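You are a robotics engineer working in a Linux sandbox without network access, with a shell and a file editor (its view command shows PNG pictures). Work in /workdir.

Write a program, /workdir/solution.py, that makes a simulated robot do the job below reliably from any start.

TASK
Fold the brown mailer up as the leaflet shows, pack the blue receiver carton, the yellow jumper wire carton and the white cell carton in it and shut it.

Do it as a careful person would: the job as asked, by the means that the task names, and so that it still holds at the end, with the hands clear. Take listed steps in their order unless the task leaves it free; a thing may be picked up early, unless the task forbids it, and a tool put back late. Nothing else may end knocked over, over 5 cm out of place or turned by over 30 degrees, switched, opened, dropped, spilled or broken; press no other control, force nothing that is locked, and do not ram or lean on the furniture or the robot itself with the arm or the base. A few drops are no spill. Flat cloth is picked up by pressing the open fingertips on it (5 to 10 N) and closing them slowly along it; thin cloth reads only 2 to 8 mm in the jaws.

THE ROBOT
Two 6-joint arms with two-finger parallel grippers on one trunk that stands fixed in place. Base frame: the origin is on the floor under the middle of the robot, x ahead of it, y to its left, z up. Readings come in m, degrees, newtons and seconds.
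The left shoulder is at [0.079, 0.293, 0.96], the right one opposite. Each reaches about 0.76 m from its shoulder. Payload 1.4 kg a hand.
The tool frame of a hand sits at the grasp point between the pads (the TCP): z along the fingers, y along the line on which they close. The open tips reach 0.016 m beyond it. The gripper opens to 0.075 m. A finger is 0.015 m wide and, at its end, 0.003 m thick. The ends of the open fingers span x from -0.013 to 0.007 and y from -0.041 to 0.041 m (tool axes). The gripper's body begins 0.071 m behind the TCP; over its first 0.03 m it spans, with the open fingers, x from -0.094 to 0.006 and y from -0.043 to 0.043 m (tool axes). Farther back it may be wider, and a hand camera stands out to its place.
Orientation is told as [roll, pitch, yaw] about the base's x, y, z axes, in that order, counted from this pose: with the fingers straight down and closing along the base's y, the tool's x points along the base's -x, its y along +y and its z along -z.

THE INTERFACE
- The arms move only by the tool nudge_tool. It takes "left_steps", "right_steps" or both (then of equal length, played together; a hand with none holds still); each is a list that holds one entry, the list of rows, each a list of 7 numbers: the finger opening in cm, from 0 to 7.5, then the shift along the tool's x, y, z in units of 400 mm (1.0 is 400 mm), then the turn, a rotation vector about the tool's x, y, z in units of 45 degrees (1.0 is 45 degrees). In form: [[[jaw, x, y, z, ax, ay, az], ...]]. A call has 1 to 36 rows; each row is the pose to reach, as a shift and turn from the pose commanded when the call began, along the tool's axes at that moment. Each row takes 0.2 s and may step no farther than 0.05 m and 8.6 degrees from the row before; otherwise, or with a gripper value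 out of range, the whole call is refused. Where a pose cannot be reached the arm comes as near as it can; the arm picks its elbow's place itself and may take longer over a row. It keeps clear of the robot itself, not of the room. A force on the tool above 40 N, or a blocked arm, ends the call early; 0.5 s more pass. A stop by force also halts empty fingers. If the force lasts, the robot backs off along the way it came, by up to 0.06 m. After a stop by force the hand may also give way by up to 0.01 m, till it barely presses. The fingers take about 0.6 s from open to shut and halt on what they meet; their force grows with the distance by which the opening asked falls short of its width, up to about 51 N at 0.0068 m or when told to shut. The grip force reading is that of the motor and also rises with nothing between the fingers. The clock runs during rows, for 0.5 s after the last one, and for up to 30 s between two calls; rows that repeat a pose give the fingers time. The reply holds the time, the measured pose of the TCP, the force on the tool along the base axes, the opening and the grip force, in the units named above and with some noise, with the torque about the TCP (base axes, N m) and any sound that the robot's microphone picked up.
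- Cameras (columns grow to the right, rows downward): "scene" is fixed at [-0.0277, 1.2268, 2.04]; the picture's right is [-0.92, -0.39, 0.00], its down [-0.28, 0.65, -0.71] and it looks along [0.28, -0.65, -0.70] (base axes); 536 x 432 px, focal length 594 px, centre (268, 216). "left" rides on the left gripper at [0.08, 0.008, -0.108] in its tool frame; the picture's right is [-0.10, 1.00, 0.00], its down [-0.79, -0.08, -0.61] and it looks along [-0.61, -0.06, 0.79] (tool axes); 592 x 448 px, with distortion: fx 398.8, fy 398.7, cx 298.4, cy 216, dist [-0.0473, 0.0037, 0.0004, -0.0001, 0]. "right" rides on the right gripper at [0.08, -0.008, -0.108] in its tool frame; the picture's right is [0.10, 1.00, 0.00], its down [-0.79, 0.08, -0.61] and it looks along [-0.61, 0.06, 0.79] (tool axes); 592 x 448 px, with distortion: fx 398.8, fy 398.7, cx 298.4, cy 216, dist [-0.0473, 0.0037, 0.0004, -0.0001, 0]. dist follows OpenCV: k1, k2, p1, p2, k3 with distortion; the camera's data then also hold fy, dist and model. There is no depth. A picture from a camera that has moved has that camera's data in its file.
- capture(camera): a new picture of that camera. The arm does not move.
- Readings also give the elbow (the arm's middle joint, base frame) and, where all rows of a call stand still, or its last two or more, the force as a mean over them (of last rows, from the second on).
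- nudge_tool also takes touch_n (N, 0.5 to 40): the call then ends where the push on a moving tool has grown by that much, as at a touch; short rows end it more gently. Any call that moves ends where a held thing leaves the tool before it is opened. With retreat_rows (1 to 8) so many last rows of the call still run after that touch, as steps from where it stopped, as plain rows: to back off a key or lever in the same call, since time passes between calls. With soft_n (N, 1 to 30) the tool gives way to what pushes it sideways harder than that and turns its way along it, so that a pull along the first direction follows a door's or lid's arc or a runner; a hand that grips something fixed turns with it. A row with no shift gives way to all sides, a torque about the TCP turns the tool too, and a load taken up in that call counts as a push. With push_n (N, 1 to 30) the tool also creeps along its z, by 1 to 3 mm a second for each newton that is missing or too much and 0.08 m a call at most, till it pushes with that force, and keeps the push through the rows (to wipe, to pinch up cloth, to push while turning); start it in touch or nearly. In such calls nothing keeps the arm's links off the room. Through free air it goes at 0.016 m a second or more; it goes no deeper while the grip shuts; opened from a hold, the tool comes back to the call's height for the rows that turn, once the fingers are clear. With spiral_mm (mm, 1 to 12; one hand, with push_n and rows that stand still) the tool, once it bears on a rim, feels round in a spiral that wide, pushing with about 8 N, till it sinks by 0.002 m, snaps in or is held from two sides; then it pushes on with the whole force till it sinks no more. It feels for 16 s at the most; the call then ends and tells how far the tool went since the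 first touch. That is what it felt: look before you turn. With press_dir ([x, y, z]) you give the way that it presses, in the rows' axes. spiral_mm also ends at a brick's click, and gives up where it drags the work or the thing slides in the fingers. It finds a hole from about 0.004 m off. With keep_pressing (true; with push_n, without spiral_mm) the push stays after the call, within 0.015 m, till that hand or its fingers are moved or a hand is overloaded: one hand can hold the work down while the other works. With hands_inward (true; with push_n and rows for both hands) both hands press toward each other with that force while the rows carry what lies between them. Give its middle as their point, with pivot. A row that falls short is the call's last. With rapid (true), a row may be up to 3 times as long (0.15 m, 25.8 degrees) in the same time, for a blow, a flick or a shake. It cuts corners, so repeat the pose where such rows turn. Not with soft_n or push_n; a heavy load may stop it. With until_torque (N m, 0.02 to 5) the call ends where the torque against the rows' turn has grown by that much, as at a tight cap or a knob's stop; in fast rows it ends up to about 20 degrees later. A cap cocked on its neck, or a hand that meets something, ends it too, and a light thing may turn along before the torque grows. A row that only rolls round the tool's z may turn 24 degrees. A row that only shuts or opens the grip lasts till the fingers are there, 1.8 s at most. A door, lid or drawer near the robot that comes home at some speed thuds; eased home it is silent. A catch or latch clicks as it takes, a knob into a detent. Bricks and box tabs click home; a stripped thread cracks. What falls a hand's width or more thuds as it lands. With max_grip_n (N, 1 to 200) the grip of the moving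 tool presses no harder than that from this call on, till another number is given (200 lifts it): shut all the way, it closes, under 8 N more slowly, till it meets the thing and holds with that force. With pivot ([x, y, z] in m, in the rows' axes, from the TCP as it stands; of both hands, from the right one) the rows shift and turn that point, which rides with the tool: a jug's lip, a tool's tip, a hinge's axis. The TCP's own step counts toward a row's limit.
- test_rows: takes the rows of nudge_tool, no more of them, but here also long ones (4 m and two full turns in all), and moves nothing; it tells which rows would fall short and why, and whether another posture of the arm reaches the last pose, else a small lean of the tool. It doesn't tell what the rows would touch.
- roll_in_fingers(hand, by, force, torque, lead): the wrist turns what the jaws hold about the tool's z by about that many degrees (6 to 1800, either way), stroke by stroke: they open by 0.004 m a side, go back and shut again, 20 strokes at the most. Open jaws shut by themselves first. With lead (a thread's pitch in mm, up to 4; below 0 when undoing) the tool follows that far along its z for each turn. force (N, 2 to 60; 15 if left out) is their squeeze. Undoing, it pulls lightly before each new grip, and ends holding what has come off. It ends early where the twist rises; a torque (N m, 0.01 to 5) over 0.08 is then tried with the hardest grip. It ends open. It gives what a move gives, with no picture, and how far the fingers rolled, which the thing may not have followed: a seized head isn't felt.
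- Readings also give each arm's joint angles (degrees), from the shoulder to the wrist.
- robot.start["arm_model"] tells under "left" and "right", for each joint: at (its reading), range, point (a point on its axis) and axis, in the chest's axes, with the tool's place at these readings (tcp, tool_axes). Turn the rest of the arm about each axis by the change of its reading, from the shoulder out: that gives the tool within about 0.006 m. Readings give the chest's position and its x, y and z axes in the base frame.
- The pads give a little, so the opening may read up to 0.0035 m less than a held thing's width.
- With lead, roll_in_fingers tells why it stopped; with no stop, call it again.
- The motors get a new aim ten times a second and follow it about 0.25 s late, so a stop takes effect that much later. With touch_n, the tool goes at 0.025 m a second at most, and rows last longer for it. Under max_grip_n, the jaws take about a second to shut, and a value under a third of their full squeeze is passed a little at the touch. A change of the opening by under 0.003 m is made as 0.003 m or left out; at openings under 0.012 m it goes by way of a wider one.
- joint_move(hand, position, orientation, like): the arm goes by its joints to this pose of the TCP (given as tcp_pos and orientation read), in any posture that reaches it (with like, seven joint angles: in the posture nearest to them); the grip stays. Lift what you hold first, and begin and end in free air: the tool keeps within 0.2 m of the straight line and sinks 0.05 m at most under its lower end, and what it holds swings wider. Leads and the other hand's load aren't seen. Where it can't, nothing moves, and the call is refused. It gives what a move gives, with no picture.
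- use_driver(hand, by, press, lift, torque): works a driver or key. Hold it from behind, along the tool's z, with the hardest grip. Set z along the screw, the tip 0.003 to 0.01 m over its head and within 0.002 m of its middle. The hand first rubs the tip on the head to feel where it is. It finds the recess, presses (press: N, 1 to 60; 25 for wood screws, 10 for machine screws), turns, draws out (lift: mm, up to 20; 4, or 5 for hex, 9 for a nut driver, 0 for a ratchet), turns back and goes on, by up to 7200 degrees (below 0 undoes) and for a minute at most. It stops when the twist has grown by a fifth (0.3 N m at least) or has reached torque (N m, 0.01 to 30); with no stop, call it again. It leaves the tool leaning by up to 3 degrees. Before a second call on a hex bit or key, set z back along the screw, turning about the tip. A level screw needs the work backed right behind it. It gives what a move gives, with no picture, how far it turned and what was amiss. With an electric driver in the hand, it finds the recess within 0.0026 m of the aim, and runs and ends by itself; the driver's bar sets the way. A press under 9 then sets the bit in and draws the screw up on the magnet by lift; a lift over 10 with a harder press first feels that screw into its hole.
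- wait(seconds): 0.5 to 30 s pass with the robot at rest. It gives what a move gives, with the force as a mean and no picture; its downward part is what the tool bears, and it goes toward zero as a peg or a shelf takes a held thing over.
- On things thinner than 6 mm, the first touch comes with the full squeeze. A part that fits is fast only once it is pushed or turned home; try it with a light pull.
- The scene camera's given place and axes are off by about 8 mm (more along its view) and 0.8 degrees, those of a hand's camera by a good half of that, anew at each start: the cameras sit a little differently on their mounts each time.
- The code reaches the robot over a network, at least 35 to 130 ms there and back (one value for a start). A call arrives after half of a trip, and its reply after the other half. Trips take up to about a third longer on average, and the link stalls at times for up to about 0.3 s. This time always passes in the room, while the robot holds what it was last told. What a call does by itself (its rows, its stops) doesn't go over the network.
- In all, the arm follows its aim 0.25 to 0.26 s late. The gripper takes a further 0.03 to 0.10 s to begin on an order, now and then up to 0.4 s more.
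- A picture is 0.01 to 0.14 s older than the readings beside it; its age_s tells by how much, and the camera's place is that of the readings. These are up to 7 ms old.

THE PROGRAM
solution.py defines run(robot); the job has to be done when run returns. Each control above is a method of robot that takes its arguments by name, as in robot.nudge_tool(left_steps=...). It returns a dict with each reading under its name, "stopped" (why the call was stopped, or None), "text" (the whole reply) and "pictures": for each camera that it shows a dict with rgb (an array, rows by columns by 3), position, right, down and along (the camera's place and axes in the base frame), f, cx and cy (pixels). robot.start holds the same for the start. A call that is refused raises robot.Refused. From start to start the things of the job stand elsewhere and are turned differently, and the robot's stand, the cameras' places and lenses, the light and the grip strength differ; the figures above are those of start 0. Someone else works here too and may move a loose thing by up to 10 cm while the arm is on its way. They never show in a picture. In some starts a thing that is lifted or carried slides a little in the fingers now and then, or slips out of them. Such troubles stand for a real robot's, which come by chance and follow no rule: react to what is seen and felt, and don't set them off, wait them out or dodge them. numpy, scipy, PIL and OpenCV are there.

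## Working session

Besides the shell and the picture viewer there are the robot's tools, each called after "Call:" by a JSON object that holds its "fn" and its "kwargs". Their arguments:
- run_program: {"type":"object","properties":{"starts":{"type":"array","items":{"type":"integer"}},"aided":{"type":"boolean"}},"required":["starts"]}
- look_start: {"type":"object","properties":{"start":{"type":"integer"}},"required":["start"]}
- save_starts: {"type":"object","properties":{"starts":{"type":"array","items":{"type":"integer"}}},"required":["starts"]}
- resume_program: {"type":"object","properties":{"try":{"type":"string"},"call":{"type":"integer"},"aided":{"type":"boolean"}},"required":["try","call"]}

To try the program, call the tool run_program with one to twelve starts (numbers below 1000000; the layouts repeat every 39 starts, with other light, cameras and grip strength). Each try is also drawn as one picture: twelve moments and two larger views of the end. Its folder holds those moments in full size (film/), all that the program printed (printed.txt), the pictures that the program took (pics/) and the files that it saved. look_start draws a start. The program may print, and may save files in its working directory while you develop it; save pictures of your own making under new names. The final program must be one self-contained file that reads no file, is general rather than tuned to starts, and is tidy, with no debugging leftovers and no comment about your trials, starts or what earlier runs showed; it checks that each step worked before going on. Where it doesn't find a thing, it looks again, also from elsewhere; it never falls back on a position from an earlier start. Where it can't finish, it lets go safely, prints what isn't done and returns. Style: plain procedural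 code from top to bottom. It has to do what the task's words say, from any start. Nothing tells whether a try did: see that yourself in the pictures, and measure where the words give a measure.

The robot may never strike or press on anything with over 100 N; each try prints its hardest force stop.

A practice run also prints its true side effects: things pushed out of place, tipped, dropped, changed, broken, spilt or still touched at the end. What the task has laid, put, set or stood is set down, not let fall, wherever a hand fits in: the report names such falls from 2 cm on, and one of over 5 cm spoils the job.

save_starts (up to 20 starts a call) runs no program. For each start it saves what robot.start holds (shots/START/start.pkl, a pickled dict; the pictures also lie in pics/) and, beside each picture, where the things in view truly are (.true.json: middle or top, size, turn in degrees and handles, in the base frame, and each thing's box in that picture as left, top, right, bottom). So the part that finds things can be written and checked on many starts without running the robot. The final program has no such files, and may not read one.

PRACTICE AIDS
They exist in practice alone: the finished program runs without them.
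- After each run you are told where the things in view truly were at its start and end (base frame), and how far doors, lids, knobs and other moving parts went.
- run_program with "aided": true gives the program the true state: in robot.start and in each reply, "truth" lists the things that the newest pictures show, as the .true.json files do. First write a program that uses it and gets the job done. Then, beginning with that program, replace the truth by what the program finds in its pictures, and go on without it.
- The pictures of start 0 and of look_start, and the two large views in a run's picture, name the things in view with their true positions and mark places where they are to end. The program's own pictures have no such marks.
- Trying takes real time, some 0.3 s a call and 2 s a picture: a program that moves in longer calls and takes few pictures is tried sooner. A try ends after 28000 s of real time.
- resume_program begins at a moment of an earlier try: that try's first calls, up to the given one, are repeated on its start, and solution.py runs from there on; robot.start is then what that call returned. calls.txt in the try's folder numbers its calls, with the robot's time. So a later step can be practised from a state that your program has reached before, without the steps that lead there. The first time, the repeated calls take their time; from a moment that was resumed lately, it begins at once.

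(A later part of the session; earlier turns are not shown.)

```bash
cd /workdir && cat src/d_fold.py src/e_sides.py
```

```text
# ----------------------------------------------------------------- folding
# A bench frame stands on the table under the mailer with x ahead. Points on it are told as
# (ahead, outward, up), outward being the side of the hand concerned.

OTHER = {"left": "right", "right": "left"}


def bench_of(box=None):
    box = world["box"] if box is None else box
    quarters = np.round(heading(box) / (np.pi / 2))
    return box @ frame(turn(-Z * quarters * np.pi / 2))


def mirror(hand):
    return np.diag([1.0, -SIDE[hand], 1.0])


def hand_at(hand, bench, point, lean=0.0, pitch=0.0, yaw=0.0, touch=(0, 0, 0)):
    """The pose that puts a point of the hand at a point of the bench, the wrist leaning outward."""
    axes = spin(X, -lean) @ spin(Z, yaw) @ spin(Y, pitch) @ DOWN
    flip = mirror(hand)
    return bench @ frame(flip @ axes @ flip, flip @ (np.asarray(point, float) - axes @ touch))


def push(hand, bench, inward=0.0, down=0.0):
    return bench[:3, :3] @ mirror(hand) @ (0, -inward, -down)


def backed_off(pose, distance):
    return pose @ frame(origin=(0, 0, -distance))


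def stand_by(hand, jaw=None):
    """Takes a hand to its side of the mailer, from where its camera sees it."""
    bench = flat_frame(*world["place"], 0)
    travel(hand, hand_at(hand, bench, (-0.08, 0.2, 0.19), 12, -17, -45), jaw, rest=2)


def on_arc(hinge, radius, angle, ahead=0.0, proud=0.004):
    """A point just outside a panel that turns up about a crease which runs ahead."""
    cos, sin = np.cos(np.radians(angle)), np.sin(np.radians(angle))
    return ahead, hinge + radius * cos + proud * sin, BOARD / 2 + radius * sin - proud * cos


def hold_down(hand, bench, point, lean, pitch, high=0.08):
    """Presses the shut fingers on the card and leaves them there."""
    def at(height):
        return hand_at(hand, bench, (*point, height), lean, pitch)

    travel(hand, at(high), 0.0, rest=2)
    go(hand, at(0.015), rest=1)
    go(hand, at(0.005), (at(0.004), -16 * Z), speed=0.04, rest=2)


def let_go(hand, high=0.08):
    pose = arms[hand]["goal"]
    go(hand, pose, shifted(pose, 0.02 * Z), speed=0.05)
    go(hand, shifted(pose, high * Z))


def get_under(hand, bench, ahead, edge, jaw=0.075):
    """Lifts a panel's cut edge by friction, then tips the outer finger under it."""
    first = np.degrees(np.arcsin(0.006 / jaw))

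    def at(out, up, lean=first, pitch=0.0, yaw=-8.0):
        return hand_at(hand, bench, (ahead, edge + out, up), lean, pitch, yaw, (-0.005, jaw / 2, 0))

    travel(hand, at(0.010, 0.06), jaw, rest=2)
    go(hand, at(0.010, 0.01), rest=2)
    settle(hand)
    go(hand, at(0.008, 0.001), (at(0.006, 0), push(hand, bench, 0, 4)), speed=0.03, rest=1)
    go(hand, (at(0, 0), push(hand, bench, 4, 4)), (at(0, 0), push(hand, bench, 7, 4)),
       (at(0, 0), push(hand, bench, 5, 0)), speed=0.03, rest=1)
    force = push(hand, bench, 5, 0.5)
    go(hand, (at(-0.001, 0.016), force), speed=0.03, rest=1)
    go(hand, (at(-0.001, 0.016, first, -30), force), (at(-0.001, 0.016, 20, -30, 0), force),
       (at(-0.001, 0.016, 40, -30, 0), force), at(-0.014, 0.016, 50, -15, 0), speed=0.03, rest=1)


def across(hand, bench, angle):
    """The way in which a panel with a crease that runs ahead is pushed at this angle."""
    return push(hand, bench, np.sin(np.radians(angle)), -np.cos(np.radians(angle)))


def swing(hand, stages, force=2.0, limit=9.0):
    """Follows a panel through stages (pose, way to push, opening), with as much force as it takes to keep up."""
    for pose, along, jaw in stages:
        go(hand, (pose, force * along), speed=0.06, jaw=jaw, rest=1)
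        lag = (pose - true_pose(hand))[:3, 3] @ along
        levers = forward(hand, arms[hand]["q"], True)[1][:3].T @ along
        force = np.clip(force + 0.7 * lag / np.sum(levers ** 2 / STIFFNESS), 0, limit)
    return force


# ----------------------------------------------------- front and back walls
# The blank is first turned until its lid points to the left.

PRESS_SPOTS = np.array([(x * side, y, 0) for side in (1, -1)
                        for x, y in ((0.11, -0.083), (0.125, 0), (0.11, 0.083), (0.105, 0.175), (0.19, 0))])
BLANK_MIDDLE = np.array([0.0, 0.05, 0.0])


def turning_path(blank, count=25):
    """Poses that turn the blank about its own middle while they take it to the work place."""
    angle = heading(blank) - 2 * np.pi * (heading(blank) > np.radians(150))
    begin, end = place(blank, BLANK_MIDDLE)[:2], world["place"] + BLANK_MIDDLE[:2]
    return [flat_frame(*(begin + share * (end - begin)), angle * (1 - share)) @ frame(origin=-BLANK_MIDDLE)
            for share in np.linspace(0, 1, count)]


def pressing_pose(hand, blank, spot, height):
    point = place(blank, spot)
    pitch = np.interp(point[0], (0.28, 0.34, 0.5, 0.6), (5, -12, -15, -35))
    return hand_at(hand, flat_frame(*point[:2], 0), (0, 0, height), 20, pitch)


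def stroke(path, press=9.0):
    """Slides the flat blank along a path under the shut fingers of both hands."""
    stages = path[0], path[len(path) // 2], path[-1]
    points = np.array([place(blank, PRESS_SPOTS) for blank in stages])
    usable = {hand: [i for i, spot in enumerate(PRESS_SPOTS) if points[:, i, 0].min() > world["near"] + 0.02
                     and all(fits(hand, pressing_pose(hand, blank, spot, 0.003)) for blank in stages)] for hand in HANDS}
    pairs = [(np.clip(points[:, i, 1] - points[:, j, 1], 0, 0.24).min() - 0.3 * np.abs(points[:, (i, j), 0] - 0.42).max(), i, j)
             for i in usable["left"] for j in usable["right"] if (points[:, i, 1] - points[:, j, 1]).min() > 0.14]
    if not pairs:
        return False
    spots = dict(zip(HANDS, PRESS_SPOTS[list(max(pairs)[1:])]))
    log("stroke", spots)

    def at(hand, blank, height=0.003):
        return pressing_pose(hand, blank, spots[hand], height)

    def drag(hand, a, b):
        step = (at(hand, b) - at(hand, a))[:3, 3]
        return at(hand, b), press * (0.6 * step / (np.linalg.norm(step) + 1e-4) - Z)

    for hand in HANDS:
        travel(hand, at(hand, path[0], 0.07), 0.0)
    move({hand: [at(hand, path[0], 0.015)] for hand in HANDS}, rest=1)
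    move({hand: [at(hand, path[0], 0.004), (at(hand, path[0]), -press * Z)] for hand in HANDS}, 0.04, rest=2)
    move({hand: [drag(hand, a, b) for a, b in zip(path, path[1:])] for hand in HANDS}, 0.3, rest=2)
    move({hand: [(at(hand, path[-1]), -2 * Z), at(hand, path[-1], 0.02), at(hand, path[-1], 0.07)] for hand in HANDS}, 0.08)
    world["box"] = path[-1]
    return True


def turn_blank():
    """One stroke toward the work place, as long a one as the hands can make."""
    first = turning_path(world["box"])
    turns = max(1, np.ceil(abs(wrap(heading(first[1]) - heading(first[0]))) * 24 / np.radians(48)))
    for count in (turns, turns + 1, 2 * turns + 1):
        if stroke(turning_path(world["box"], int(16 * count + 1))[:17]):
            break
    else:
        raise Unfinished("the hands can't slide the mailer to the work place")
    for hand in HANDS:
        stand_by(hand, 0.075)
    look_flat()


def blank_in_place():
    return np.linalg.norm(world["box"][:2, 3] - world["place"]) < 0.018 and abs(heading(world["box"])) < np.radians(9)


def wall_stage(hand, bench, angle, ahead, leans):
    """The shut fingers on the outside of the front or back wall."""
    pose = hand_at(hand, bench, on_arc(0.054, 0.05, angle, ahead), np.clip(115 - angle, *leans), -10)
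    return pose, across(hand, bench, angle), 0.0


def raise_back_wall():
    """Swings lid and back wall up by the tuck's edge, then folds the wall well past upright and holds it there."""
    hand, bench = "left", bench_of()

    def edge(angle, out=0.0):
        return hand_at(hand, bench, on_arc(0.054, 0.213 + out, angle, 0, 0.0015), 48, -15, 0, (0, 0.0375, 0))

    def stage(angle):
        return wall_stage(hand, bench, angle, 0, (25, 65))

    hold_down("right", bench, (0, 0.035), 52, -10)
    get_under(hand, bench, 0, 0.2815)
    go(hand, *[edge(angle) for angle in np.linspace(5, 115, 12)], speed=0.1, rest=3)
    mark("raised", hand)
    go(hand, *[edge(angle) for angle in np.linspace(115, 44, 6)], edge(44, 0.04), speed=0.1)
    go(hand, hand_at(hand, bench, (0, 0.27, 0.09), 65, -10), jaw=0.0, rest=3)
    go(hand, backed_off(stage(42)[0], 0.1), stage(42)[0], speed=0.1)
    swing(hand, [stage(angle) for angle in (55, 70, 85, 100, 112, 124, 134, 142, 148, 152)], 1, 9)
    mark("over", hand)
    for _ in range(4):
        world["robot"].wait(seconds=30)
    mark("over", hand)
    go(hand, *[stage(angle)[0] for angle in np.linspace(135, 66, 8)], backed_off(stage(66)[0], 0.08), speed=0.08)
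    let_go("right", 0.05)
    go(hand, hand_at(hand, bench, (-0.02, 0.22, 0.12), 30, -10))
    for hand in HANDS:
        stand_by(hand, 0.075)
    look("left", "back")


def raise_front_wall():
    """Tips the blank by its lid to get the fingers under the front wall, and folds that like the back wall."""
    hand, bench = "right", bench_of()

    def lid(angle, radius=0.195):
        return hand_at("left", bench, on_arc(0.054, radius, angle, 0, -0.004), 0, -10)

    def stage(angle):
        return wall_stage(hand, bench, angle, 0.03, (50, 62))

    def low(out, up):
        return hand_at(hand, bench, (0.03, out, up), 62, -10)

    travel(hand, low(0.15, 0.06), 0.0)
    travel("left", hand_at("left", bench, (0, 0.17, 0.27), 10, -20), 0.0)
    go("left", lid(96, 0.26), lid(96))
    go("left", *[lid(angle) for angle in np.linspace(96, 52, 10)], speed=0.08, rest=2)
    mark("tipped", "left")
    go(hand, low(0.13, 0.012), low(0.102, 0.005), rest=1)
    settle(hand)
    go("left", *[lid(angle) for angle in np.linspace(52, 100, 10)], speed=0.08, rest=2)
    hold_down("left", bench, (-0.02, 0.012), 0, -10)
    mark("held", hand)
    swing(hand, [stage(angle) for angle in np.arange(15, 146, 10)], 4)
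    mark("over", hand)
    world["robot"].wait(seconds=25)
    go(hand, *[stage(angle)[0] for angle in np.linspace(140, 66, 8)], backed_off(stage(66)[0], 0.05), speed=0.06)
    stand_by(hand, 0.075)
    look(hand, "front", "back")
    let_go("left", 0.11)
# --------------------------------------------------------------- the sides
# Here the lid points ahead.

def way_on(hand, bench, direction):
    return bench[:3, :3] @ mirror(hand) @ direction


def beside(hand, jaw=0.0):
    travel(hand, hand_at(hand, bench_of(), (0, 0.22, 0.12), 45, -15), jaw)


def pinch(hand, pose, force=200):
    """Shuts the jaws and tells how thick the thing between them is."""
    move({hand: [pose]}, jaw=0.0, rest=5, max_grip_n=force)
    return world["reply"][hand + "_grip_width"]


def flap_stage(hand, bench, hinge, end, angle, radius, height, lean, pitch):
    """The shut fingers on the outside of a flap whose crease stands upright at the far (+1) or near (-1) end."""
    cos, sin = np.cos(np.radians(angle)), np.sin(np.radians(angle))
    proud = 0.0035 + 0.005 * abs(cos)
    point = end * (0.054 - radius * sin + proud * cos), hinge + radius * cos + proud * sin, height
    return hand_at(hand, bench, point, lean, pitch), way_on(hand, bench, (-end * cos, -sin, 0)), 0.0


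def fold_flap(hand, stage, top, hold=20):
    """Folds a flap well past square and holds it there, so that it springs back to about square."""
    first = stage(-35)[0]
    go(hand, backed_off(first, 0.07), jaw=0.0)
    go(hand, first, stage(-10)[0], speed=0.08)
    swing(hand, [stage(angle) for angle in np.linspace(5, top, 12)], 1.5, 5.5)
    mark("flap", hand)
    world["robot"].wait(seconds=hold)
    go(hand, *[stage(angle)[0] for angle in np.linspace(top - 10, 62, 6)], backed_off(stage(62)[0], 0.07), speed=0.08)


def fold_back_ear(hand, give):
    """Folds the back ear in from the side, under the wing; the back wall may give way by so much."""
    def stage(angle):
        moved = shifted(bench, give * np.interp(angle, (-10, 25, 70, 120), (1, 0.3, 0.3, 1)) * bench[:3, 0])
        return flap_stage(hand, moved, 0.0873, 1, angle, np.interp(angle, (-35, -10), (0.045, 0.037)), 0.03,
                          np.interp(angle, (0, 90), (60, 52)), np.interp(angle, (0, 50, 130), (-5, -15, -40)))

    bench = bench_of()
    fold_flap(hand, stage, 174)


def fold_front_ear(hand):
    def stage(angle):
        return flap_stage(hand, bench, 0.0873, -1, angle, 0.037, 0.036, 28, np.interp(angle, (0, 90, 140), (-30, -20, -12)))

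    bench = bench_of()
    go(hand, hand_at(hand, bench, (-0.06, 0.17, 0.12), 30, -30))
    fold_flap(hand, stage, 147)


def right_back_wall(hand):
    """Pushes the back wall upright from behind, under the wing."""
    def at(ahead, out=0.072):
        return hand_at(hand, bench, (ahead, out, 0.034), 66, 3, 0, (0.0065, 0, 0))

    bench = bench_of()
    go(hand, hand_at(hand, bench, (0.02, 0.19, 0.09), 50, -10), at(0.085, 0.16), at(0.085), jaw=0.0)
    go(hand, at(0.062), (at(0.055), way_on(hand, bench, (-2, 0, 0))), speed=0.03, rest=2)
    mark("upright", hand)
    go(hand, at(0.07), at(0.075, 0.10), speed=0.03)
    go(hand, at(0.075, 0.16), hand_at(hand, bench, (0.02, 0.20, 0.09), 30, -5))


def roll_stage(hand, bench, outer, rolled, lean, jaw=None, outside=None):
    """The inner fingertip on the inner wall, which has rolled so far on the outer wall."""
    def toward(angle):
        return np.array([np.cos(np.radians(angle)), np.sin(np.radians(angle))])

    total = outer + rolled
    radius = np.interp(rolled, (100, 150), (0.042, 0.054))
    out, up = (np.array([0.0909, 0.0015]) + 0.063 * toward(outer) + 0.0067 * toward(outer + min(rolled, 90))
               + radius * toward(total) + 0.0025 * toward(total - 90))
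    jaw = outside - out - 0.001 if jaw is None else jaw
    ahead, pitch = (np.interp(total, (60, 150), ends) for ends in ((0, 0.02), (-25, -44)))
    pose = hand_at(hand, bench, (ahead, out, up), lean, pitch, 0, (0.004, -jaw / 2 - 0.001, 0))
    return pose, across(hand, bench, min(total, 185)), jaw


def palm_press(hand, bench, force):
    """The pose astride a rolled wall in which the palm bears on its top, and the wrench for that."""
    pose = hand_at(hand, bench, (0.023, 0.087, 0.011), 0, -44)
    return pose, np.r_[-force * Z, np.cross(pose[:3, :3] @ (0.006, 0, -0.085), -force * Z)]


def roll_side(hand):
    """Raises the outer wall, rolls the inner wall down over the ears and pinches the tabs home."""
    def lifted(angle, out=0.0):
        return hand_at(hand, bench, on_arc(0.0909, 0.116 + out, angle, 0, 0.0015), 48, -20, 0, (0, 0.02, 0))

    def stage(*values):
        return roll_stage(hand, bench, *values)

    bench = bench_of()
    get_under(hand, bench, 0, 0.2203, 0.04)
    go(hand, *[(lifted(a), across(hand, bench, a)) for a in np.linspace(10, 88, 12)], speed=0.08, rest=2)
    go(hand, *[lifted(a) for a in np.linspace(88, 35, 6)], lifted(35, 0.04), speed=0.1)
    mark("let", hand)
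    first = stage(30, 0, 55, 0)[0]
    go(hand, backed_off(first, 0.04), jaw=0.0, rest=3)
    go(hand, first, speed=0.08)
    force = swing(hand, [stage(45, 0, 55, 0), stage(60, 0, 48, 0), stage(75, 0, 40, 0), stage(90, 0, 35, 0),
                         stage(90, 15, 30, 0.015), stage(90, 30, 25, 0.02), stage(90, 45, 20, 0.03),
                         stage(90, 60, 15, 0.045), stage(90, 75, 8, 0.06)], 1, 6)
    mark("r75", hand)
    swing(hand, [stage(90, rolled, 0, None, outside) for rolled, outside in
                 ((90, 0.108), (105, 0.108), (120, 0.104), (135, 0.097), (150, 0.095), (155, 0.095))], force, 8)
    mark("r155", hand)
    astride = palm_press(hand, bench, 0)[0]
    for jaw in (0.027, 0.02, 0.013):
        go(hand, (shifted(astride, way_on(hand, bench, (0, 0.004 - jaw / 2, 0))), -2 * Z), jaw=jaw, rest=2)
    checkpoint("astride")
    mark("j13")
    clicks = world["clicks"]
    for force in (15, 22):
        go(hand, palm_press(hand, bench, force), rest=2)
        mark("palm")
        log(pinch(hand, palm_press(hand, bench, force), 20), world["clicks"])
        mark("pinched", hand)
        if world["clicks"] > clicks:
            break
        go(hand, astride, rest=1)
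        go(hand, astride, jaw=0.013, rest=3)
    else:
        raise Unfinished("no click")
    go(hand, astride, rest=1)
    go(hand, shifted(astride, 0.005 * Z), jaw=0.03, rest=3)
    go(hand, backed_off(shifted(astride, 0.03 * Z), 0.05), hand_at(hand, bench, (-0.06, 0.13, 0.13), 5, -30), speed=0.12)


def front_grip(hand, bench, up=0.034):
    return hand_at(hand, bench, (-0.0545, 0.05 + 0.4 * (up - 0.034), up), 0, -30, -90)


def grip_front(hand, bench):
    """Pinches the front wall."""
    travel(hand, front_grip(hand, bench, 0.11), 0.036)
    go(hand, front_grip(hand, bench), speed=0.1, rest=1)
    settle(hand)
    log("front", pinch(hand, front_grip(hand, bench), 30))


def hold_front(hand, x, y):
    """Takes the mailer by its front wall to a place, with its lid ahead, and holds it down there."""
    box, target = world["box"], flat_frame(x, y, -np.pi / 2)
    grip_front(hand, box @ frame(spin(Z, 90)))
    grip = np.linalg.inv(box) @ arms[hand]["goal"]
    shares = np.linspace(0, 1, 3 + int(gap(box, target)[1] / 10))
    path = [frame(blend(box, target, share)[:3, :3], blend(box, target, share ** 2)[:3, 3]) for share in shares]
    go(hand, *[shifted(stop @ grip, 0.004 * Z) for stop in path], speed=0.06, rest=1)
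    settle(hand)
    go(hand, target @ grip, (target @ grip, -8 * Z), speed=0.03, rest=2)
    world.update(box=target, place=np.array([x, y]))


def free_front(hand):
    pose = arms[hand]["goal"]
    go(hand, pose, rest=1)
    go(hand, pose, jaw=0.036, rest=2)
    go(hand, backed_off(shifted(pose, 0.03 * Z), 0.07), speed=0.12)
    stand_by(hand, 0.075)


def fold_side(hand):
    sign = "+" if hand == "right" else "-"
    stand_by(hand, 0.075)
    look(hand, "back")
    beside(hand)
    fold_back_ear(hand, 0.011 if hand == "right" else 0.0)
    fold_front_ear(hand)
    stand_by(hand, 0.075)
    look(hand, "back", "back ear" + sign, "front ear" + sign)
    checkpoint("ears" + sign)
    if hand == "right":
        beside(hand)
        right_back_wall(hand)
    roll_side(hand)
    stand_by(hand, 0.075)
    look(hand, "outer" + sign, "inner" + sign)
```

```bash
cd /workdir && cat src/f_pack.py src/g_lid.py src/h_main.py
```

```text
# ------------------------------------------------------------- the cartons
# A carton's frame stands on the table under its middle, with x along its length.

CARTONS = {"blue": (0.062, 0.042, 0.017), "yellow": (0.070, 0.038, 0.016), "white": (0.050, 0.036, 0.018)}
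GRIP = tool((0.002, 0, 0.007), 0, -30)


def footprint(name, pose):
    length, width, _ = CARTONS[name]
    return place(pose, np.array([(1, 1, 0), (-1, 1, 0), (-1, -1, 0), (1, -1, 0)]) * (length, width, 0) / 2)[:, :2]


def room_from(polygons, point):
    """How far a point lies outside the nearest of some polygons."""
    return -max([cv2.pointPolygonTest(np.float32(corners), (float(point[0]), float(point[1])), True)
                 for corners in polygons] + [-1.0])


def other_footprints(name):
    return [footprint(other, pose) for other, pose in world["cartons"].items() if other != name]


def outline_at(box):
    return place(box, np.c_[OUTLINE, np.zeros(len(OUTLINE))])[:, :2]


def dragging_pose(point):
    """The shut fingertips at a point, with the wrist leaning so that the arm can follow, or None."""
    distance = np.linalg.norm((point - arms["right"]["point"][0])[:2])
    for lean in (0, 15, -15, 30, 45):
        pitch = np.interp(distance, (0.3, 0.5, 0.7), (0, -20, -55)) + lean
        pose = tool(point, bearing("right", point) * np.clip((distance - 0.3) / 0.2, 0, 1), pitch)
        if pitch < 37 and fits("right", pose):
            return pose
    return None


def drag(name, goals, obstacles):
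    """Slides a carton under the fingertips to the nearest of some places to which the way is free."""
    begin = world["cartons"][name][:3, 3] + CARTONS[name][2] * Z
    obstacles = obstacles + other_footprints(name)

    def cost(goal):
        way = [min(room_from(obstacles, begin[:2] + share * (goal - begin[:2])), 0.045) for share in np.linspace(0, 1, 9)]
        return np.linalg.norm(goal - begin[:2]) + 10 * (way[0] - min(way)) + 10 * max(0, 0.06 - room_from(obstacles, goal))

    goal = np.r_[min(goals, key=cost), begin[2]]
    path = [dragging_pose(begin + share * (goal - begin)) for share in np.linspace(0, 1, 5)]
    if any(pose is None for pose in path):
        raise Unfinished(f"the {name} carton is out of reach")
    log("drag", name, begin, goal)
    travel("right", shifted(path[0], 0.07 * Z), 0.0, rest=2)
    go("right", shifted(path[0], 0.012 * Z), rest=1)
    settle("right")
    go("right", (path[0], -5 * Z), speed=0.03, rest=2)
    go("right", *[(pose, 2.5 * unit(goal - begin) - 5 * Z) for pose in path], speed=0.07, rest=2)
    go("right", (path[-1], -Z), shifted(path[-1], 0.02 * Z), shifted(path[-1], 0.07 * Z), speed=0.08)
    world["cartons"][name] = shifted(world["cartons"][name], goal - begin)
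    look_carton(name)


def clear_cartons():
    """Slides every carton out of the room that the mailer and the hands need for the folding."""
    x, y = world["place"]
    needed = [outline_at(box) for box in turning_path(world["box"], 13)]
    needed.append(np.array([(x - 0.12, y), (x - 0.2, y - 0.1), (x - 0.1, y - 0.22), (x + 0.16, y - 0.22), (x + 0.24, y - 0.1), (x + 0.2, y)]))
    for _ in range(9):
        rooms = {name: min(room_from(needed, corner) for corner in footprint(name, pose)) for name, pose in world["cartons"].items()}
        crowding = [name for name in rooms if rooms[name] < 0.004]
        if not crowding:
            return
        goals = [np.array((a, b)) for a in np.arange(max(world["near"] + 0.04, 0.25), min(world["far"] - 0.02, 0.68), 0.015)
                 for b in np.arange(world["right"], y - 0.15, 0.01) if room_from(needed, (a, b)) > 0.046]
        if not goals:
            break
        drag(min(crowding, key=lambda name: world["cartons"][name][1, 3]), goals, [outline_at(world["box"])])
    raise Unfinished("there is no room to fold the mailer")


def walls_outline(margin=0.0):
    corners = np.array([(1, 1, 0), (-1, 1, 0), (-1, -1, 0), (1, -1, 0)]) * (0.0925 + margin, 0.056 + margin, 0)
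    return place(world["box"], corners)[:, :2]


def grasp_of(name):
    """The carton's frame, turned so that the hand can take it with its usual grip, or None."""
    for half in sorted((0, 180), key=lambda half: abs(wrap(heading(world["cartons"][name]) + np.radians(half - 45)))):
        carton = world["cartons"][name] @ frame(spin(Z, half))
        pose = carton @ GRIP
        tips = place(carton, [(0, side * (CARTONS[name][1] / 2 + 0.013), 0) for side in (1, -1)])
        hand = place(pose, np.vstack([GRIPPER_BODY, GRIPPER_CAMERA, np.zeros(3)]))
        if (fits("right", pose) and fits("right", shifted(pose, 0.09 * Z))
                and min(room_from(other_footprints(name), tip) for tip in tips) > 0.013
                and min(room_from([walls_outline()], corner) for corner in hand) > 0.012):
            return carton
    return None


def pick(name):
    """Takes a carton from the table; tells whether it is in the hand."""
    jaw = CARTONS[name][1] + 0.022
    travel("right", shifted(grasp_of(name) @ GRIP, 0.1 * Z), 0.075)
    go("right", shifted(grasp_of(name) @ GRIP, 0.04 * Z), rest=2)
    look_carton(name, False)
    if grasp_of(name) is None:
        return False
    pose = grasp_of(name) @ GRIP
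    go("right", shifted(pose, 0.04 * Z), shifted(pose, 0.02 * Z), jaw=jaw, rest=1)
    settle("right")
    go("right", pose, speed=0.06, rest=1)
    settle("right")
    width = pinch("right", pose, 20)
    log("picked", name, width)
    go("right", shifted(pose, 0.09 * Z), speed=0.12)
    return abs(width - CARTONS[name][1]) < 0.005


def set_down(name, across):
    """Lowers the carton in the hand on the mailer's floor and lets go of it."""
    pose = bench_of() @ frame(origin=(0.002, across, BOARD)) @ GRIP
    travel("right", shifted(pose, 0.09 * Z), speed=0.2, rest=1)
    settle("right")
    go("right", shifted(pose, 0.012 * Z), speed=0.08, rest=1)
    settle("right")
    go("right", (pose, -2.5 * Z), speed=0.03, rest=2)
    mark("down", "right")
    go("right", pose, jaw=CARTONS[name][1] + 0.006, rest=3)
    go("right", shifted(pose, 0.09 * Z), speed=0.1)
    del world["cartons"][name]


def spread(width):
    """Opens the fingers between the first two cartons to make room for the third."""
    pose = bench_of() @ tool((0.003, 0, BOARD + 0.006), 0, -30)
    go("right", shifted(pose, 0.09 * Z), jaw=0.0, rest=1)
    go("right", shifted(pose, 0.025 * Z), speed=0.1, rest=1)
    settle("right")
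    go("right", pose, speed=0.05, rest=1)
    for jaw in np.linspace(0.012, width, 5):
        go("right", pose, jaw=jaw, rest=1)
    go("right", pose, jaw=0.035, rest=1)
    go("right", shifted(pose, 0.09 * Z), speed=0.1)


def fetch():
    """Gets one of the cartons that are left into the hand, sliding it within reach first if need be."""
    for _ in range(8):
        handy = np.array([0.43, -0.1])
        names = sorted(world["cartons"], key=lambda name: (grasp_of(name) is None, np.linalg.norm(world["cartons"][name][:2, 3] - handy)))
        if grasp_of(names[0]) is None:
            goals = [handy + (a, b) for a in np.linspace(-0.04, 0.04, 5) for b in np.linspace(-0.035, 0.02, 4)]
            drag(names[0], goals, [walls_outline()])
        elif pick(names[0]):
            return names[0]
    raise Unfinished("a carton can't be picked up")


def pack():
    for across in (0.03, -0.03, 0.0):
        if not across:
            spread(CARTONS[next(iter(world["cartons"]))][1] + 0.015)
            mark("spread"); cartons()
        set_down(fetch(), across)
        mark("packed"); cartons()
    stand_by("right", 0.075)
# ----------------------------------------------------------------- the lid
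# Angles of the lid and the tuck are counted from upright, toward the robot.

LID_CREASE = np.array([0.055, 0.0, 0.0647])


def leaning(angle):
    """The directions along a panel and out of its outer face."""
    axes = spin(Y, -angle)
    return axes[:, 2], axes[:, 0]


def hold_side(hand):
    """Presses the shut fingers on the top of a side wall, clear of the lid's way."""
    def at(up):
        return hand_at(hand, bench, (-0.035, 0.0885, up), 30, -25)

    bench = bench_of()
    travel(hand, backed_off(at(0.08), 0.06), 0.0)
    go(hand, at(0.076), rest=1)
    settle(hand)
    go(hand, at(0.067), (at(0.066), -18 * Z), speed=0.03, rest=2)


def leave(hand, distance=0.07):
    pose = arms[hand]["goal"]
    go(hand, pose, backed_off(shifted(pose, 0.01 * Z), 0.01), speed=0.05)
    go(hand, backed_off(shifted(pose, 0.01 * Z), distance))
    stand_by(hand, 0.075)


def tuck_grip(bench, angle, out=0.048):
    corner = LID_CREASE + 0.1048 * leaning(-1)[0]
    return bench @ frame(spin(Y, -angle), corner) @ hand_at("right", np.eye(4), (0, out, 0.028), 0, -85, -90)


def crease_tuck(top=95):
    """Takes the tuck by its right end and turns it down about its crease."""
    bench = bench_of()
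    travel("right", tuck_grip(bench, 0, 0.15), 0.04)
    go("right", tuck_grip(bench, 0), speed=0.1, rest=1)
    settle("right")
    log(pinch("right", tuck_grip(bench, 0)))
    twist = np.r_[0, 0, 0, -0.2 * bench[:3, 1]]
    go("right", *[(tuck_grip(bench, angle), twist) for angle in np.linspace(0, top, 13)[1:]], rest=1)
    mark("tuck", "right")
    go("right", *[tuck_grip(bench, a) for a in np.linspace(top, 55, 6)])
    go("right", tuck_grip(bench, 55), jaw=0.03, rest=2)
    go("right", tuck_grip(bench, 55, 0.17))
    stand_by("right", 0.075)
    look("right", "lid", "tuck")


def fold_wing(hand, top):
    def stage(angle):
        pose, way, jaw = flap_stage(hand, bench, 0.0793, 1, angle, 0.043, 0.12, 52,
                                    np.interp(angle, (0, 50, 130, 160), (-13, -20, -40, -50)))
        return shifted(pose, 0.002 * bench[:3, 0]), way, jaw

    bench = bench_of()
    beside(hand)
    fold_flap(hand, stage, top)
    stand_by(hand, 0.075)
    look(hand, "lid", "wing+" if hand == "right" else "wing-")


def across_lid(bench, point, roll):
    """The left hand with its jaws along the line ahead and its wrist rolled toward the robot."""
    return bench @ frame(spin(Y, -roll), point) @ tool((0, 0, 0), -90, -25) @ frame(origin=(-0.005, 0, 0))


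def on_corner(bench, lid, tuck, radius=0.04):
    """The near fingertip on the tuck, the far one on the lid; the pose, the force it takes and the opening."""
    near = LID_CREASE + 0.1048 * leaning(lid)[0] + np.array([radius, 0.0015]) @ leaning(lid + tuck)
    roll = np.interp(lid, (0, 35, 60), (8, 10, 32))
    jaw = (0.002 + radius * np.sin(np.radians(tuck))) / np.cos(np.radians(lid - roll))
    jaw += np.interp(tuck, (75, 100), (0.012, 0))
    pose = across_lid(bench, near + spin(Y, -roll) @ X * jaw / 2, roll)
    force = -np.interp(tuck, (50, 100), (0.5, 4.3)) * leaning(lid + tuck)[1] - np.interp(lid, (25, 45), (0, 2.4)) * leaning(lid)[1]
    return pose, bench[:3, :3] @ force, jaw


def on_lid(bench, lid, jaw, roll, radius=0.07):
    """The far fingertip on the lid."""
    far = LID_CREASE + np.array([radius, 0.0015]) @ leaning(lid)
    return across_lid(bench, far - spin(Y, -roll) @ X * jaw / 2, roll), -3.5 * bench[:3, :3] @ leaning(lid)[1], jaw


def steer(hand, stages, extra, plane, limit):
    """Follows stages (pose, force, opening), adding the force within a plane that keeps the tips on their way."""
    for pose, force, jaw in stages:
        go(hand, (pose, force + extra), speed=0.06, jaw=jaw, rest=1)
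        lag = (pose - true_pose(hand))[:3, 3]
        levers = forward(hand, arms[hand]["q"], True)[1][:3]
        extra = extra + 0.4 * np.linalg.solve(levers / STIFFNESS @ levers.T + 0.002 * np.eye(3), lag)
        extra -= plane * (extra @ plane)
        extra *= min(1, limit / np.linalg.norm(extra))
    return extra


def shut_lid():
    hand, bench = "left", bench_of()
    first = on_corner(bench, 0, 45)[0]
    travel(hand, shifted(first, 0.04 * Z + 0.08 * bench[:3, 1]), 0.045)
    go(hand, shifted(first, 0.04 * Z), shifted(first, 0.01 * Z), rest=1)
    settle(hand)
    extra = np.zeros(3)
    for part in (((3, 55), (8, 65), (14, 75), (20, 85), (26, 94), (32, 102), (38, 108)), ((44, 112), (50, 113), (55, 113)),
                 ((59, 113),), ((63, 112),)):
        extra = steer(hand, [on_corner(bench, lid, tuck) for lid, tuck in part], extra, bench[:3, 1], 2.5)
        mark("l%d" % part[-1][0], hand)
    steer(hand, [on_lid(bench, *stage) for stage in ((66, 0.05, 32), (70, 0.056, 25), (74, 0.06, 15), (79, 0.06, 8),
                                                     (85, 0.06, 0), (90, 0.06, 0))], np.zeros(3), bench[:3, 1], 8)
    go(hand, (on_lid(bench, 90, 0.06, 0)[0], -12 * Z), rest=2)
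    mark("pressed", hand)
    world["robot"].wait(seconds=30)
    let_go(hand)
    stand_by(hand, 0.075)
# ------------------------------------------------------------------ the job

def choose_place():
    """Keeps the work within the stretch of table on which the things lie."""
    outline = outline_at(world["box"])
    corners = np.vstack([footprint(name, pose) for name, pose in world["cartons"].items()])
    world["near"] = min(walls_outline()[:, 0].min(), corners[:, 0].min())
    world["far"] = max(outline[:, 0].max(), corners[:, 0].max(), 0.62)
    world["right"] = min(-0.15, min(pose[1, 3] for pose in world["cartons"].values()))
    world["place"] = np.array([np.clip(world["far"] - 0.235, 0.4, 0.43), 0.13])


def stage_found():
    find_mailer()
    find_cartons()
    choose_place()


def stage_placed():
    clear_cartons()
    for _ in range(8):
        if not blank_in_place():
            turn_blank()


def stage_back():
    for hand in HANDS:
        stand_by(hand, 0.075)
    look("left")
    raise_back_wall()


def stage_front():
    raise_front_wall()


def stage_round():
    travel("right", park_pose("right"))
    hold_front("left", 0.43, 0.155)


def stage_right():
    fold_side("right")


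def stage_left():
    free_front("left")
    look("right")
    hold_front("right", 0.41, 0.13)
    fold_side("left")
    free_front("right")
    look("right")


def stage_packed():
    pack()


def stage_wings():
    for hand, top in (("right", 170), ("left", 160)):
        look(OTHER[hand])
        hold_front(OTHER[hand], 0.44, 0.15)
        look(hand)
        fold_wing(hand, top)
        free_front(OTHER[hand])


def stage_tuck():
    look("left")
    hold_side("left")
    look("right")
    crease_tuck()
    leave("left")


def stage_shut():
    look("right")
    hold_side("right")
    look("left", "lid", "tuck")
    shut_lid()
    leave("right")
    look("left", "lid")
    for hand in HANDS:
        travel(hand, park_pose(hand))


STAGES = ["found", "placed", "back", "front", "round", "right", "left", "packed", "wings", "tuck", "shut"]
```

```bash
cd /workdir && cat dev.py shape.py off.py l.sh build.py e.py crop.py mont.py; ls runs | tail -5
```

```text
# ---- development helpers (not part of the final program)
import pickle,os,sys,time as _time,traceback
np.set_printoptions(precision=4,suppress=True,linewidth=200)
_LOG=open('log.txt','a')
def log(*a): print(*a,file=_LOG,flush=True)
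class Proxy:
    def __init__(s,robot,n=0): s.r=robot;s.n=n;s.start=robot.start;s.Refused=robot.Refused;s.truth={}
    def __getattr__(s,name):
        f=getattr(s.r,name)
        def call(**k):
            s.n+=1; r=f(**k)
            for t in r.get('truth') or []: s.truth[t['name']]=dict(t,n=s.n)
            x=[l for l in r['text'].split('\n') if not l.startswith(('time_s','left_','right_','chest','taken','left joints allow','right joints allow'))]
            if (x or r.get('stopped')) and name!='test_rows': log('  !',s.n,r.get('stopped') or '',' / '.join(x)[:300])
            return r
        return call
def checkpoint(name):
    n=world['robot'].n
    pickle.dump((n,dict({k:v for k,v in world.items() if k!='robot'},_truth=world['robot'].truth),arms),open(f'ck_{name}.pkl','wb')); log('CK',name,n)
def restore(robot,run,name):
    import glob
    n,w,a=pickle.load(open(glob.glob(f'/workdir/runs/{run:03d}_*/ck_{name}.pkl')[0],'rb'))
    world.update(w);arms.update(a);world['robot']=Proxy(robot,n);world['robot'].truth=world.pop('_truth',{});world.setdefault('carrying',False)
    for v in arms.values(): v['force']=np.r_[v['force'],np.zeros(6-len(v['force']))]
_SN=[0]
def snap(tag,*cams):
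    out=[]
    for c in cams or ('scene',):
        v=take(c);_SN[0]+=1;out.append(v)
        cv2.imwrite(f's{_SN[0]:03d}_{tag}_{c[0]}.png',v['rgb'][:,:,::-1])
    log(tag,angles()); return out
def angles():
    T=world['robot'].truth; n=world['robot'].n
    s=' '.join(''.join(w[0] for w in k.split()[2:])+('d' if k.endswith('lid') else '')+('g' if k.endswith('wing') else '')+'=%.0f'%t['now'] for k,t in sorted(T.items()) if 'now' in t and t['n']>n-4 and abs(t['now'])>0.6)
    m=T.get('brown mailer')
    return s+(f" | {m['centre']} {m['yaw']} t{m['tilt']}" if m else '')
def where(hand,B=None):
    p=true_pose(hand); g=arms[hand]['goal']
    if B is not None: p=np.linalg.inv(B)@p; g=np.linalg.inv(B)@g
    return f"{hand[0]} at {np.round(p[:3,3]*1000,1)} goal {np.round(g[:3,3]*1000,1)} dq {np.round(np.degrees(inverse(hand,arms[hand]['sent'],arms[hand]['q'])[0]-read_joints(hand)),1)} F {world['reply'][hand+'_contact_force']}"
def test(paths):
    to_tcp=frame(origin=-TIP);steps={}
    for hand,poses in paths.items():
        back=np.linalg.inv(arms[hand]['sent']@to_tcp);rows=[]
        for pose in poses:
            q=inverse(hand,pose,arms[hand]['q'])[0]; step=back@forward(hand,q-arms[hand]['offset'])@to_tcp
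            rows.append(np.r_[100*arms[hand]['jaw'],step[:3,3]/0.4,turn_of(step[:3,:3])/np.radians(45)].tolist())
        steps[hand+'_steps']=[rows]
    return world['robot'].test_rows(**steps)['text']
def low(hand,pose,jaw): return (place(pose,grippts(hand,jaw))[:,2].min()-TABLE)*1000
_move=move
def move(paths,speed=0.15,jaw=None,rest=0,**o):
    for hand,poses in paths.items():
        j=jaw.get(hand) if isinstance(jaw,dict) else jaw; j=arms[hand]['jaw'] if j is None else j
        for k,p in enumerate(poses):
            p=p[0] if isinstance(p,tuple) else p
            z=low(hand,p,max(j,arms[hand]['jaw']) if k==0 else j)
            if z<-2.5: log(f'  ?? {hand} stop {k} is {z:.0f} mm under the table')
    _move(paths,speed,jaw,rest,**o)
    c=clearance(read_joints('left')+arms['left']['offset'],arms['left']['jaw'],read_joints('right')+arms['right']['offset'],arms['right']['jaw'])
    if c[0]<0.008: log(f'  ?? arms {c[0]*1000:.0f} mm apart {c[1]} {c[2]}')
def mark(tag,hand=None,cams=None):
    if hand: log('   ',where(hand,bench_of()))
    snap(tag,*(cams or ('scene',)))
def raw_box():
    T=world['robot'].truth; m=T['brown mailer']; yaw=np.radians(m['yaw']); P=[(0,0)];Q=[m['centre'][:2]]
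    for k,p in (('front wall',(0,-0.054)),('back wall',(0,0.054)),('left outer wall',(-0.0909,0)),('right outer wall',(0.0909,0))):
        t=T.get('brown mailer '+k)
        if t and t['n']==m['n']: P.append(p);Q.append(t['pivot'][:2])
    P=np.array(P);Q=np.array(Q)
    f=least_squares(lambda v:np.r_[((P@turn(Z*v[2])[:2,:2].T+v[:2])-Q).ravel()/0.0003,(v[2]-yaw)/0.005],np.r_[Q[0],yaw]).x
    return flat_frame(*f)
def true_box(): return world['corr']@raw_box()
NAMES={'front':'front wall','back':'back wall','lid':'lid','tuck':'tuck flap'}
for _s,_w in (('+','right'),('-','left')):
    NAMES.update({'front ear'+_s:_w+' front ear','back ear'+_s:_w+' back ear','wing'+_s:_w+' lid wing','outer'+_s:_w+' outer wall','top'+_s:_w+' wall top','inner'+_s:_w+' inner wall'})
def true_angles():
    T=world['robot'].truth; return {k:T['brown mailer '+v]['now'] for k,v in NAMES.items() if 'brown mailer '+v in T}
def keep(tag,views,**more):
    _SN[0]+=1; n=world['robot'].n
    for v in views: cv2.imwrite(f"s{_SN[0]:03d}_{tag}_{v['name'][0]}.png",v['rgb'][:,:,::-1])
    pickle.dump(dict(tag=tag,views=views,world={k:v for k,v in world.items() if k!='robot'},arms=arms,box=true_box(),angles=true_angles(),
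        cartons={c:true_carton(c) for c in CARTONS if any(k.startswith(c) for k in world['robot'].truth)},truth=world['robot'].truth,n=n,**more),open(f'k{_SN[0]:03d}.pkl','wb'))
def look(hand,*names):
    views=[take(hand),take('scene')]; keep('look',views,names=names)
    d=np.linalg.inv(world['box'])@true_box(); world['box']=true_box(); world['angles']=true_angles()
    log('look',hand[0],names,angles(),'moved',np.round(d[:2,3]*1000),round(np.degrees(heading(d)),1))
def look_flat(): look('right')
def look_carton(name,move_there=True):
    if move_there:
        p=world['cartons'][name][:3,3]
        travel('right',carton_view(p),0.075,rest=2)
    keep('carton',[take('right'),take('scene')],name=name)
    d=np.linalg.inv(world['cartons'][name])@true_carton(name); world['cartons'][name]=true_carton(name); log('carton',name,world['cartons'][name][:2,3],'moved',np.round(d[:2,3]*1000),round(np.degrees(heading(d))))
def carton_view(point):
    for pitch in (10,0,-10,20,-20,-30,30):
        for yaw in (0,30,-30,60):
            pose=looking_pose('right',point,0.26,bearing('right',point)+yaw,pitch)
            if pose[2,3]>TABLE+0.06 and fits('right',pose): return pose
    raise Unfinished('no view')
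def find_cartons():
    take('scene'); world['corr']=world['box']@np.linalg.inv(raw_box())
    for p in ((0.3,-0.12),(0.45,-0.12),(0.62,-0.1)):
        travel('right',carton_view(np.r_[p,TABLE]),0.075,rest=2); keep('search',[take('right'),take('scene')])
    world['cartons']={n:true_carton(n) for n in CARTONS}
def stages(robot,run=None,after=None,last='shut'):
    if run: restore(robot,run,after)
    else: set_up(Proxy(robot))
    try:
        for s in STAGES[STAGES.index(after)+1 if after else 0:STAGES.index(last)+1]:
            globals()['stage_'+s](); checkpoint(s)
    except Exception: log(traceback.format_exc()[-900:]); snap('fail','scene','left','right')
def trace(hand,force,lag):
    B=np.linalg.inv(world['bench']); log(f'    f={force:.1f} lag={lag*1000:.1f}',np.round((B@true_pose(hand))[:3,3]*1000),np.round((B@arms[hand]['goal'])[:3,3]*1000))
def true_carton(name):
    t=[v for k,v in world['robot'].truth.items() if k.startswith(name)][0]
    return world['corr']@flat_frame(*t['centre'][:2],np.radians(t['yaw']+90))
def cartons():
    B=np.linalg.inv(bench_of(true_box()))
    for n in CARTONS:
        t=[v for k,v in world['robot'].truth.items() if k.startswith(n)][0]; c=B@true_carton(n)
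        log('   ',n,np.round(c[:2,3]*1000),round(np.degrees(heading(c))),t['centre'][2],t['tilt'],'age',world['robot'].n-t['n'])
# offline shape model of the arms (needs the library's names)
from scipy.spatial import cKDTree
PROF=np.array([(0,-5,2),(13,-16,4),(25,-27,6),(35,-36,9.5),(50,-50,16),(60,-63,21),(66,-78,24),(71,-94,26),(88,-94,26)])/1000
def boxpts(lo,hi,s=0.008):
    g=[np.linspace(a,b,max(2,int(np.ceil((b-a)/s))+1)) for a,b in zip(lo,hi)]
    P=np.stack(np.meshgrid(*g,indexing='ij'),-1).reshape(-1,3)
    return P[((P==lo)|(P==hi)).any(1)]
def cylpts(c,axis,r,a,b,s=0.01):
    axis=unit(axis);u=unit(np.cross(axis,X if abs(axis[0])<0.9 else Y));v=np.cross(axis,u);out=[]
    for t in np.linspace(a,b,max(2,int(abs(b-a)/s)+1)):
        for rr in ([r] if a<t<b else np.linspace(r,0.003,3)):
            w=np.linspace(0,2*np.pi,max(4,int(2*np.pi*rr/s)),endpoint=False); out.append(c+t*axis+rr*(np.outer(np.cos(w),u)+np.outer(np.sin(w),v)))
    return np.vstack(out)
def fingerpts(s=0.004):
    out=[]
    for h in np.arange(0,0.0881,s):
        xb=np.interp(h,PROF[:,0],PROF[:,1]);t=np.interp(h,PROF[:,0],PROF[:,2])
        for x in np.linspace(xb,0.0065,int((0.0065-xb)/(s*1.5))+2):
            for y in (np.linspace(0,t,int(t/s)+2) if x in(xb,0.0065) else (0,t)): out.append((x,y,-h))
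    return np.array(out)
FP=fingerpts()
BODY=np.vstack([boxpts((-0.094,-0.043,-0.107),(0.008,0.043,-0.083)),cylpts(np.array([-0.044,0,0]),Z,0.029,-0.205,-0.107),boxpts((-0.092,-0.015,-0.13),(-0.072,0.015,-0.107))])
def campts(hand): 
    y=-0.008*SIDE[hand]; return np.vstack([boxpts((-0.016,y-0.004,-0.143),(0.08,y+0.004,-0.135)),boxpts((0.072,y-0.014,-0.152),(0.104,y+0.014,-0.12))])
def grippts(hand,jaw,parts=False):
    d={'f-':(FP+(0,jaw/2,0))*(1,-1,1),'f+':FP+(0,jaw/2,0),'body':BODY,'cam':campts(hand)}
    return d if parts else np.vstack(list(d.values()))
def chain(hand,q):
    arm=arms[hand];axes,origin=np.eye(3),np.zeros(3);P=[];L=[]
    for i in range(6):
        p,l=arm['point'][i],arm['axis'][i];P.append(axes@p+origin);L.append(axes@l)
        axes=axes@turn(l*(q[i]-arm['at'][i]));origin=P[-1]-axes@p
    return np.array(P),np.array(L),frame(axes,origin)@arm['home']
def armpts(hand,q,jaw):
    P,L,T=chain(hand,q); d={k:place(T,v) for k,v in grippts(hand,jaw,True).items()}
    w5=place(T,(-0.044,0,-0.185))
    d['m5']=cylpts(w5,P[4]-w5,0.033,0.03,0.10); d['m4']=cylpts(P[3],L[3],0.032,-0.036,0.036)
    up=np.cross(L[2],unit(P[3]-P[2]))
    d['fore']=cylpts(P[3],P[2]-P[3],0.034,0.0,np.linalg.norm(P[3]-P[2]),0.015)
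    d['upper']=cylpts(P[1],P[2]-P[1],0.036,0.0,np.linalg.norm(P[2]-P[1])+0.03,0.02)
    return d
def clearance(ql,jl,qr,jr):
    A=armpts('left',ql,jl);Bq=armpts('right',qr,jr)
    la=np.concatenate([[k]*len(v) for k,v in A.items()]);lb=np.concatenate([[k]*len(v) for k,v in Bq.items()])
    d,i=cKDTree(np.vstack(list(Bq.values()))).query(np.vstack(list(A.values())),distance_upper_bound=0.12);k=d.argmin()
    return (d[k],la[k],lb[i[k]]) if d[k]<1 else (0.12,'','')
def ik(hand,pose):
    b=np.radians(bearing(hand,pose[:3,3])); best=None
    for q6 in (0,1.5,-1.5):
        q,m=inverse(hand,pose,np.array([b,0.6,1.6,0.9,1.57,q6]))
        if m<1e-4: return q
    return None
def panel_dist(P,box,angles):
    out={}
    for name,T in panel_poses(box,angles).items():
        if name is None: continue
        L=(P-T[:3,3])@T[:3,:3]; C=PANELS[name][3]; a=C; b=np.roll(C,-1,0); d=b-a
        t=np.clip(((L[:,None,:2]-a)*d).sum(-1)/((d*d).sum(-1)+1e-12),0,1); e=np.linalg.norm(L[:,None,:2]-a-t[...,None]*d,axis=-1).min(1)
        cross=((a[:,1]>L[:,None,1])!=(b[:,1]>L[:,None,1]))&(L[:,None,0]<a[:,0]+(L[:,None,1]-a[:,1])*d[:,0]/(d[:,1]+1e-12))
        e=np.where(cross.sum(1)%2==1,0,e); h=np.abs(L[:,2]-0.0015)-0.0015
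        D=np.where(e>0,np.hypot(e,np.maximum(h,0)),h); out[name]=(D.min(),D.argmin())
    return out
def near(hand,pose,jaw,box,angles,within=0.012,other=None):
    q=ik(hand,pose)
    if q is None: return 'UNREACHABLE'
    d=armpts(hand,q,jaw); d.pop('upper'); P=np.vstack(list(d.values())); lab=np.concatenate([[k]*len(v) for k,v in d.items()]); Lp=place(np.linalg.inv(pose),P)
    s=' '.join(f"{n}:{v*1000:.0f}({lab[i]}{-Lp[i,2]*1000:.0f})" for n,(v,i) in panel_dist(P,box,angles).items() if v<within)
    if P[:,2].min()<TABLE+within: s+=f' table:{(P[:,2].min()-TABLE)*1000:.0f}({lab[P[:,2].argmin()]})'
    lo=P[P[:,2]<0.9]
    if len(lo) and lo[:,0].min()<0.19: s+=f' shelf x={lo[:,0].min():.3f}'
    m=np.degrees(np.minimum(q-arms[hand]['range'][:,0],arms[hand]['range'][:,1]-q))
    if m.min()<12: s+=f' J{m.argmin()+1} margin {m.min():.0f}'
    if other is not None:
        oh='left' if hand=='right' else 'right'; qo=ik(oh,other)
        c=clearance(q,jaw,qo,0) if hand=='left' else clearance(qo,0,q,jaw)
        if c[0]<0.05: s+=f' ARMS {c[0]*1000:.0f} {c[1]}/{c[2]}'
    return s
import build,types
exec(build.lib())
from truth import truth,start
np.set_printoptions(precision=2,suppress=True,linewidth=200)
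def begin(s):
    d=start(s); world.clear(); arms.clear(); set_up(types.SimpleNamespace(start=d)); return {n:view_of(n,d['pictures'][n]) for n in d['pictures']}
import pickle,re
exec(open('/workdir/shape.py').read())
def ck(run,name):
    import glob
    n,w,a=pickle.load(open(glob.glob(f'/workdir/runs/{run:03d}_*/ck_{name}.pkl')[0],'rb')); world.update(w); arms.update(a)
def marg(hand,P):
    q=solve(hand,P,0)
    if q is None: return '  -  '
    m=np.degrees(np.minimum(q-arms[hand]['range'][:,0],arms[hand]['range'][:,1]-q)); return '%2.0f J%d'%(m.min(),m.argmin()+1)
BOXED={'front':89,'back':89}
for s in '+-': BOXED.update({'front ear'+s:90,'back ear'+s:90,'outer'+s:90,'top'+s:80,'inner'+s:100})
#!/bin/bash
# usage: l.sh [run]   compact log
d=$(ls -d /workdir/runs/${1:-}* | tail -1); echo $d
cat $d/log.txt | sed -E 's/ dq \[.*//; s/ \| \[([0-9.]+), ([-0-9.]+), [0-9.]+\]/ |\1 \2/; s/ [a-z]+=-?[0-2]( |$)/ /g; s/ [a-z]+=-?[0-2]( |$)/ /g; s/  +/ /g; s/ t0//' | grep -v '^ *[~^]*$' | sed -E "${F:-}" | cut -c1-${W:-170} | tail -${N:-150}; tail -5 $d/printed.txt | cut -c1-200
import sys,glob
def lib(): return '\n\n'.join(open(f).read() for f in sorted(glob.glob('/workdir/src/*.py')))
if __name__=='__main__':
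    files=sys.argv[1:] or ['shape.py','dev.py','e.py']
    open('/workdir/solution.py','w').write(lib()+''.join('\n\n'+open('/workdir/'+f).read() for f in files))
def run(robot): stages(robot,57,'placed')
import sys,glob
from PIL import Image,ImageDraw
# crop.py run x0 y0 x1 y1 zoom cols pattern...
run=glob.glob(f'/workdir/runs/{int(sys.argv[1]):03d}_*')[0]; box=tuple(map(int,sys.argv[2:6])); z=float(sys.argv[6]); cols=int(sys.argv[7])
fs=[f for p in sys.argv[8:] for f in sorted(glob.glob(run+'/'+p))]
w,h=int((box[2]-box[0])*z),int((box[3]-box[1])*z); W=Image.new('RGB',(w*min(cols,len(fs)),h*((len(fs)+cols-1)//cols)))
for k,f in enumerate(fs):
    i=Image.open(f).convert('RGB').crop(box).resize((w,h),Image.LANCZOS); ImageDraw.Draw(i).text((3,3),f.split('/')[-1][:-4],fill=(255,255,0)); W.paste(i,((k%cols)*w,(k//cols)*h))
W.save('/workdir/v/a.png')
import sys,glob
from PIL import Image,ImageDraw
def mont(files,out,cols=4,sc=0.75,rot=False):
    ims=[Image.open(f).convert('RGB') for f in files]
    w=int(max(i.width for i in ims)*sc);h=int(max(i.height for i in ims)*sc)
    rows=(len(ims)+cols-1)//cols
    W=Image.new('RGB',(w*min(cols,len(ims)),h*rows))
    for k,(i,f) in enumerate(zip(ims,files)):
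        i=i.resize((int(i.width*sc),int(i.height*sc)),Image.LANCZOS)
        ImageDraw.Draw(i).text((3,3),f.split('/')[-1][:-4],fill=(255,255,0))
        W.paste(i,((k%cols)*w,(k//cols)*h))
    W.save(out)
if __name__=='__main__':
    mont(sys.argv[3:],'/workdir/v/a.png',int(sys.argv[1]),float(sys.argv[2]))
057_start2
058_start2
059_start2
060_start2
061_start2
```

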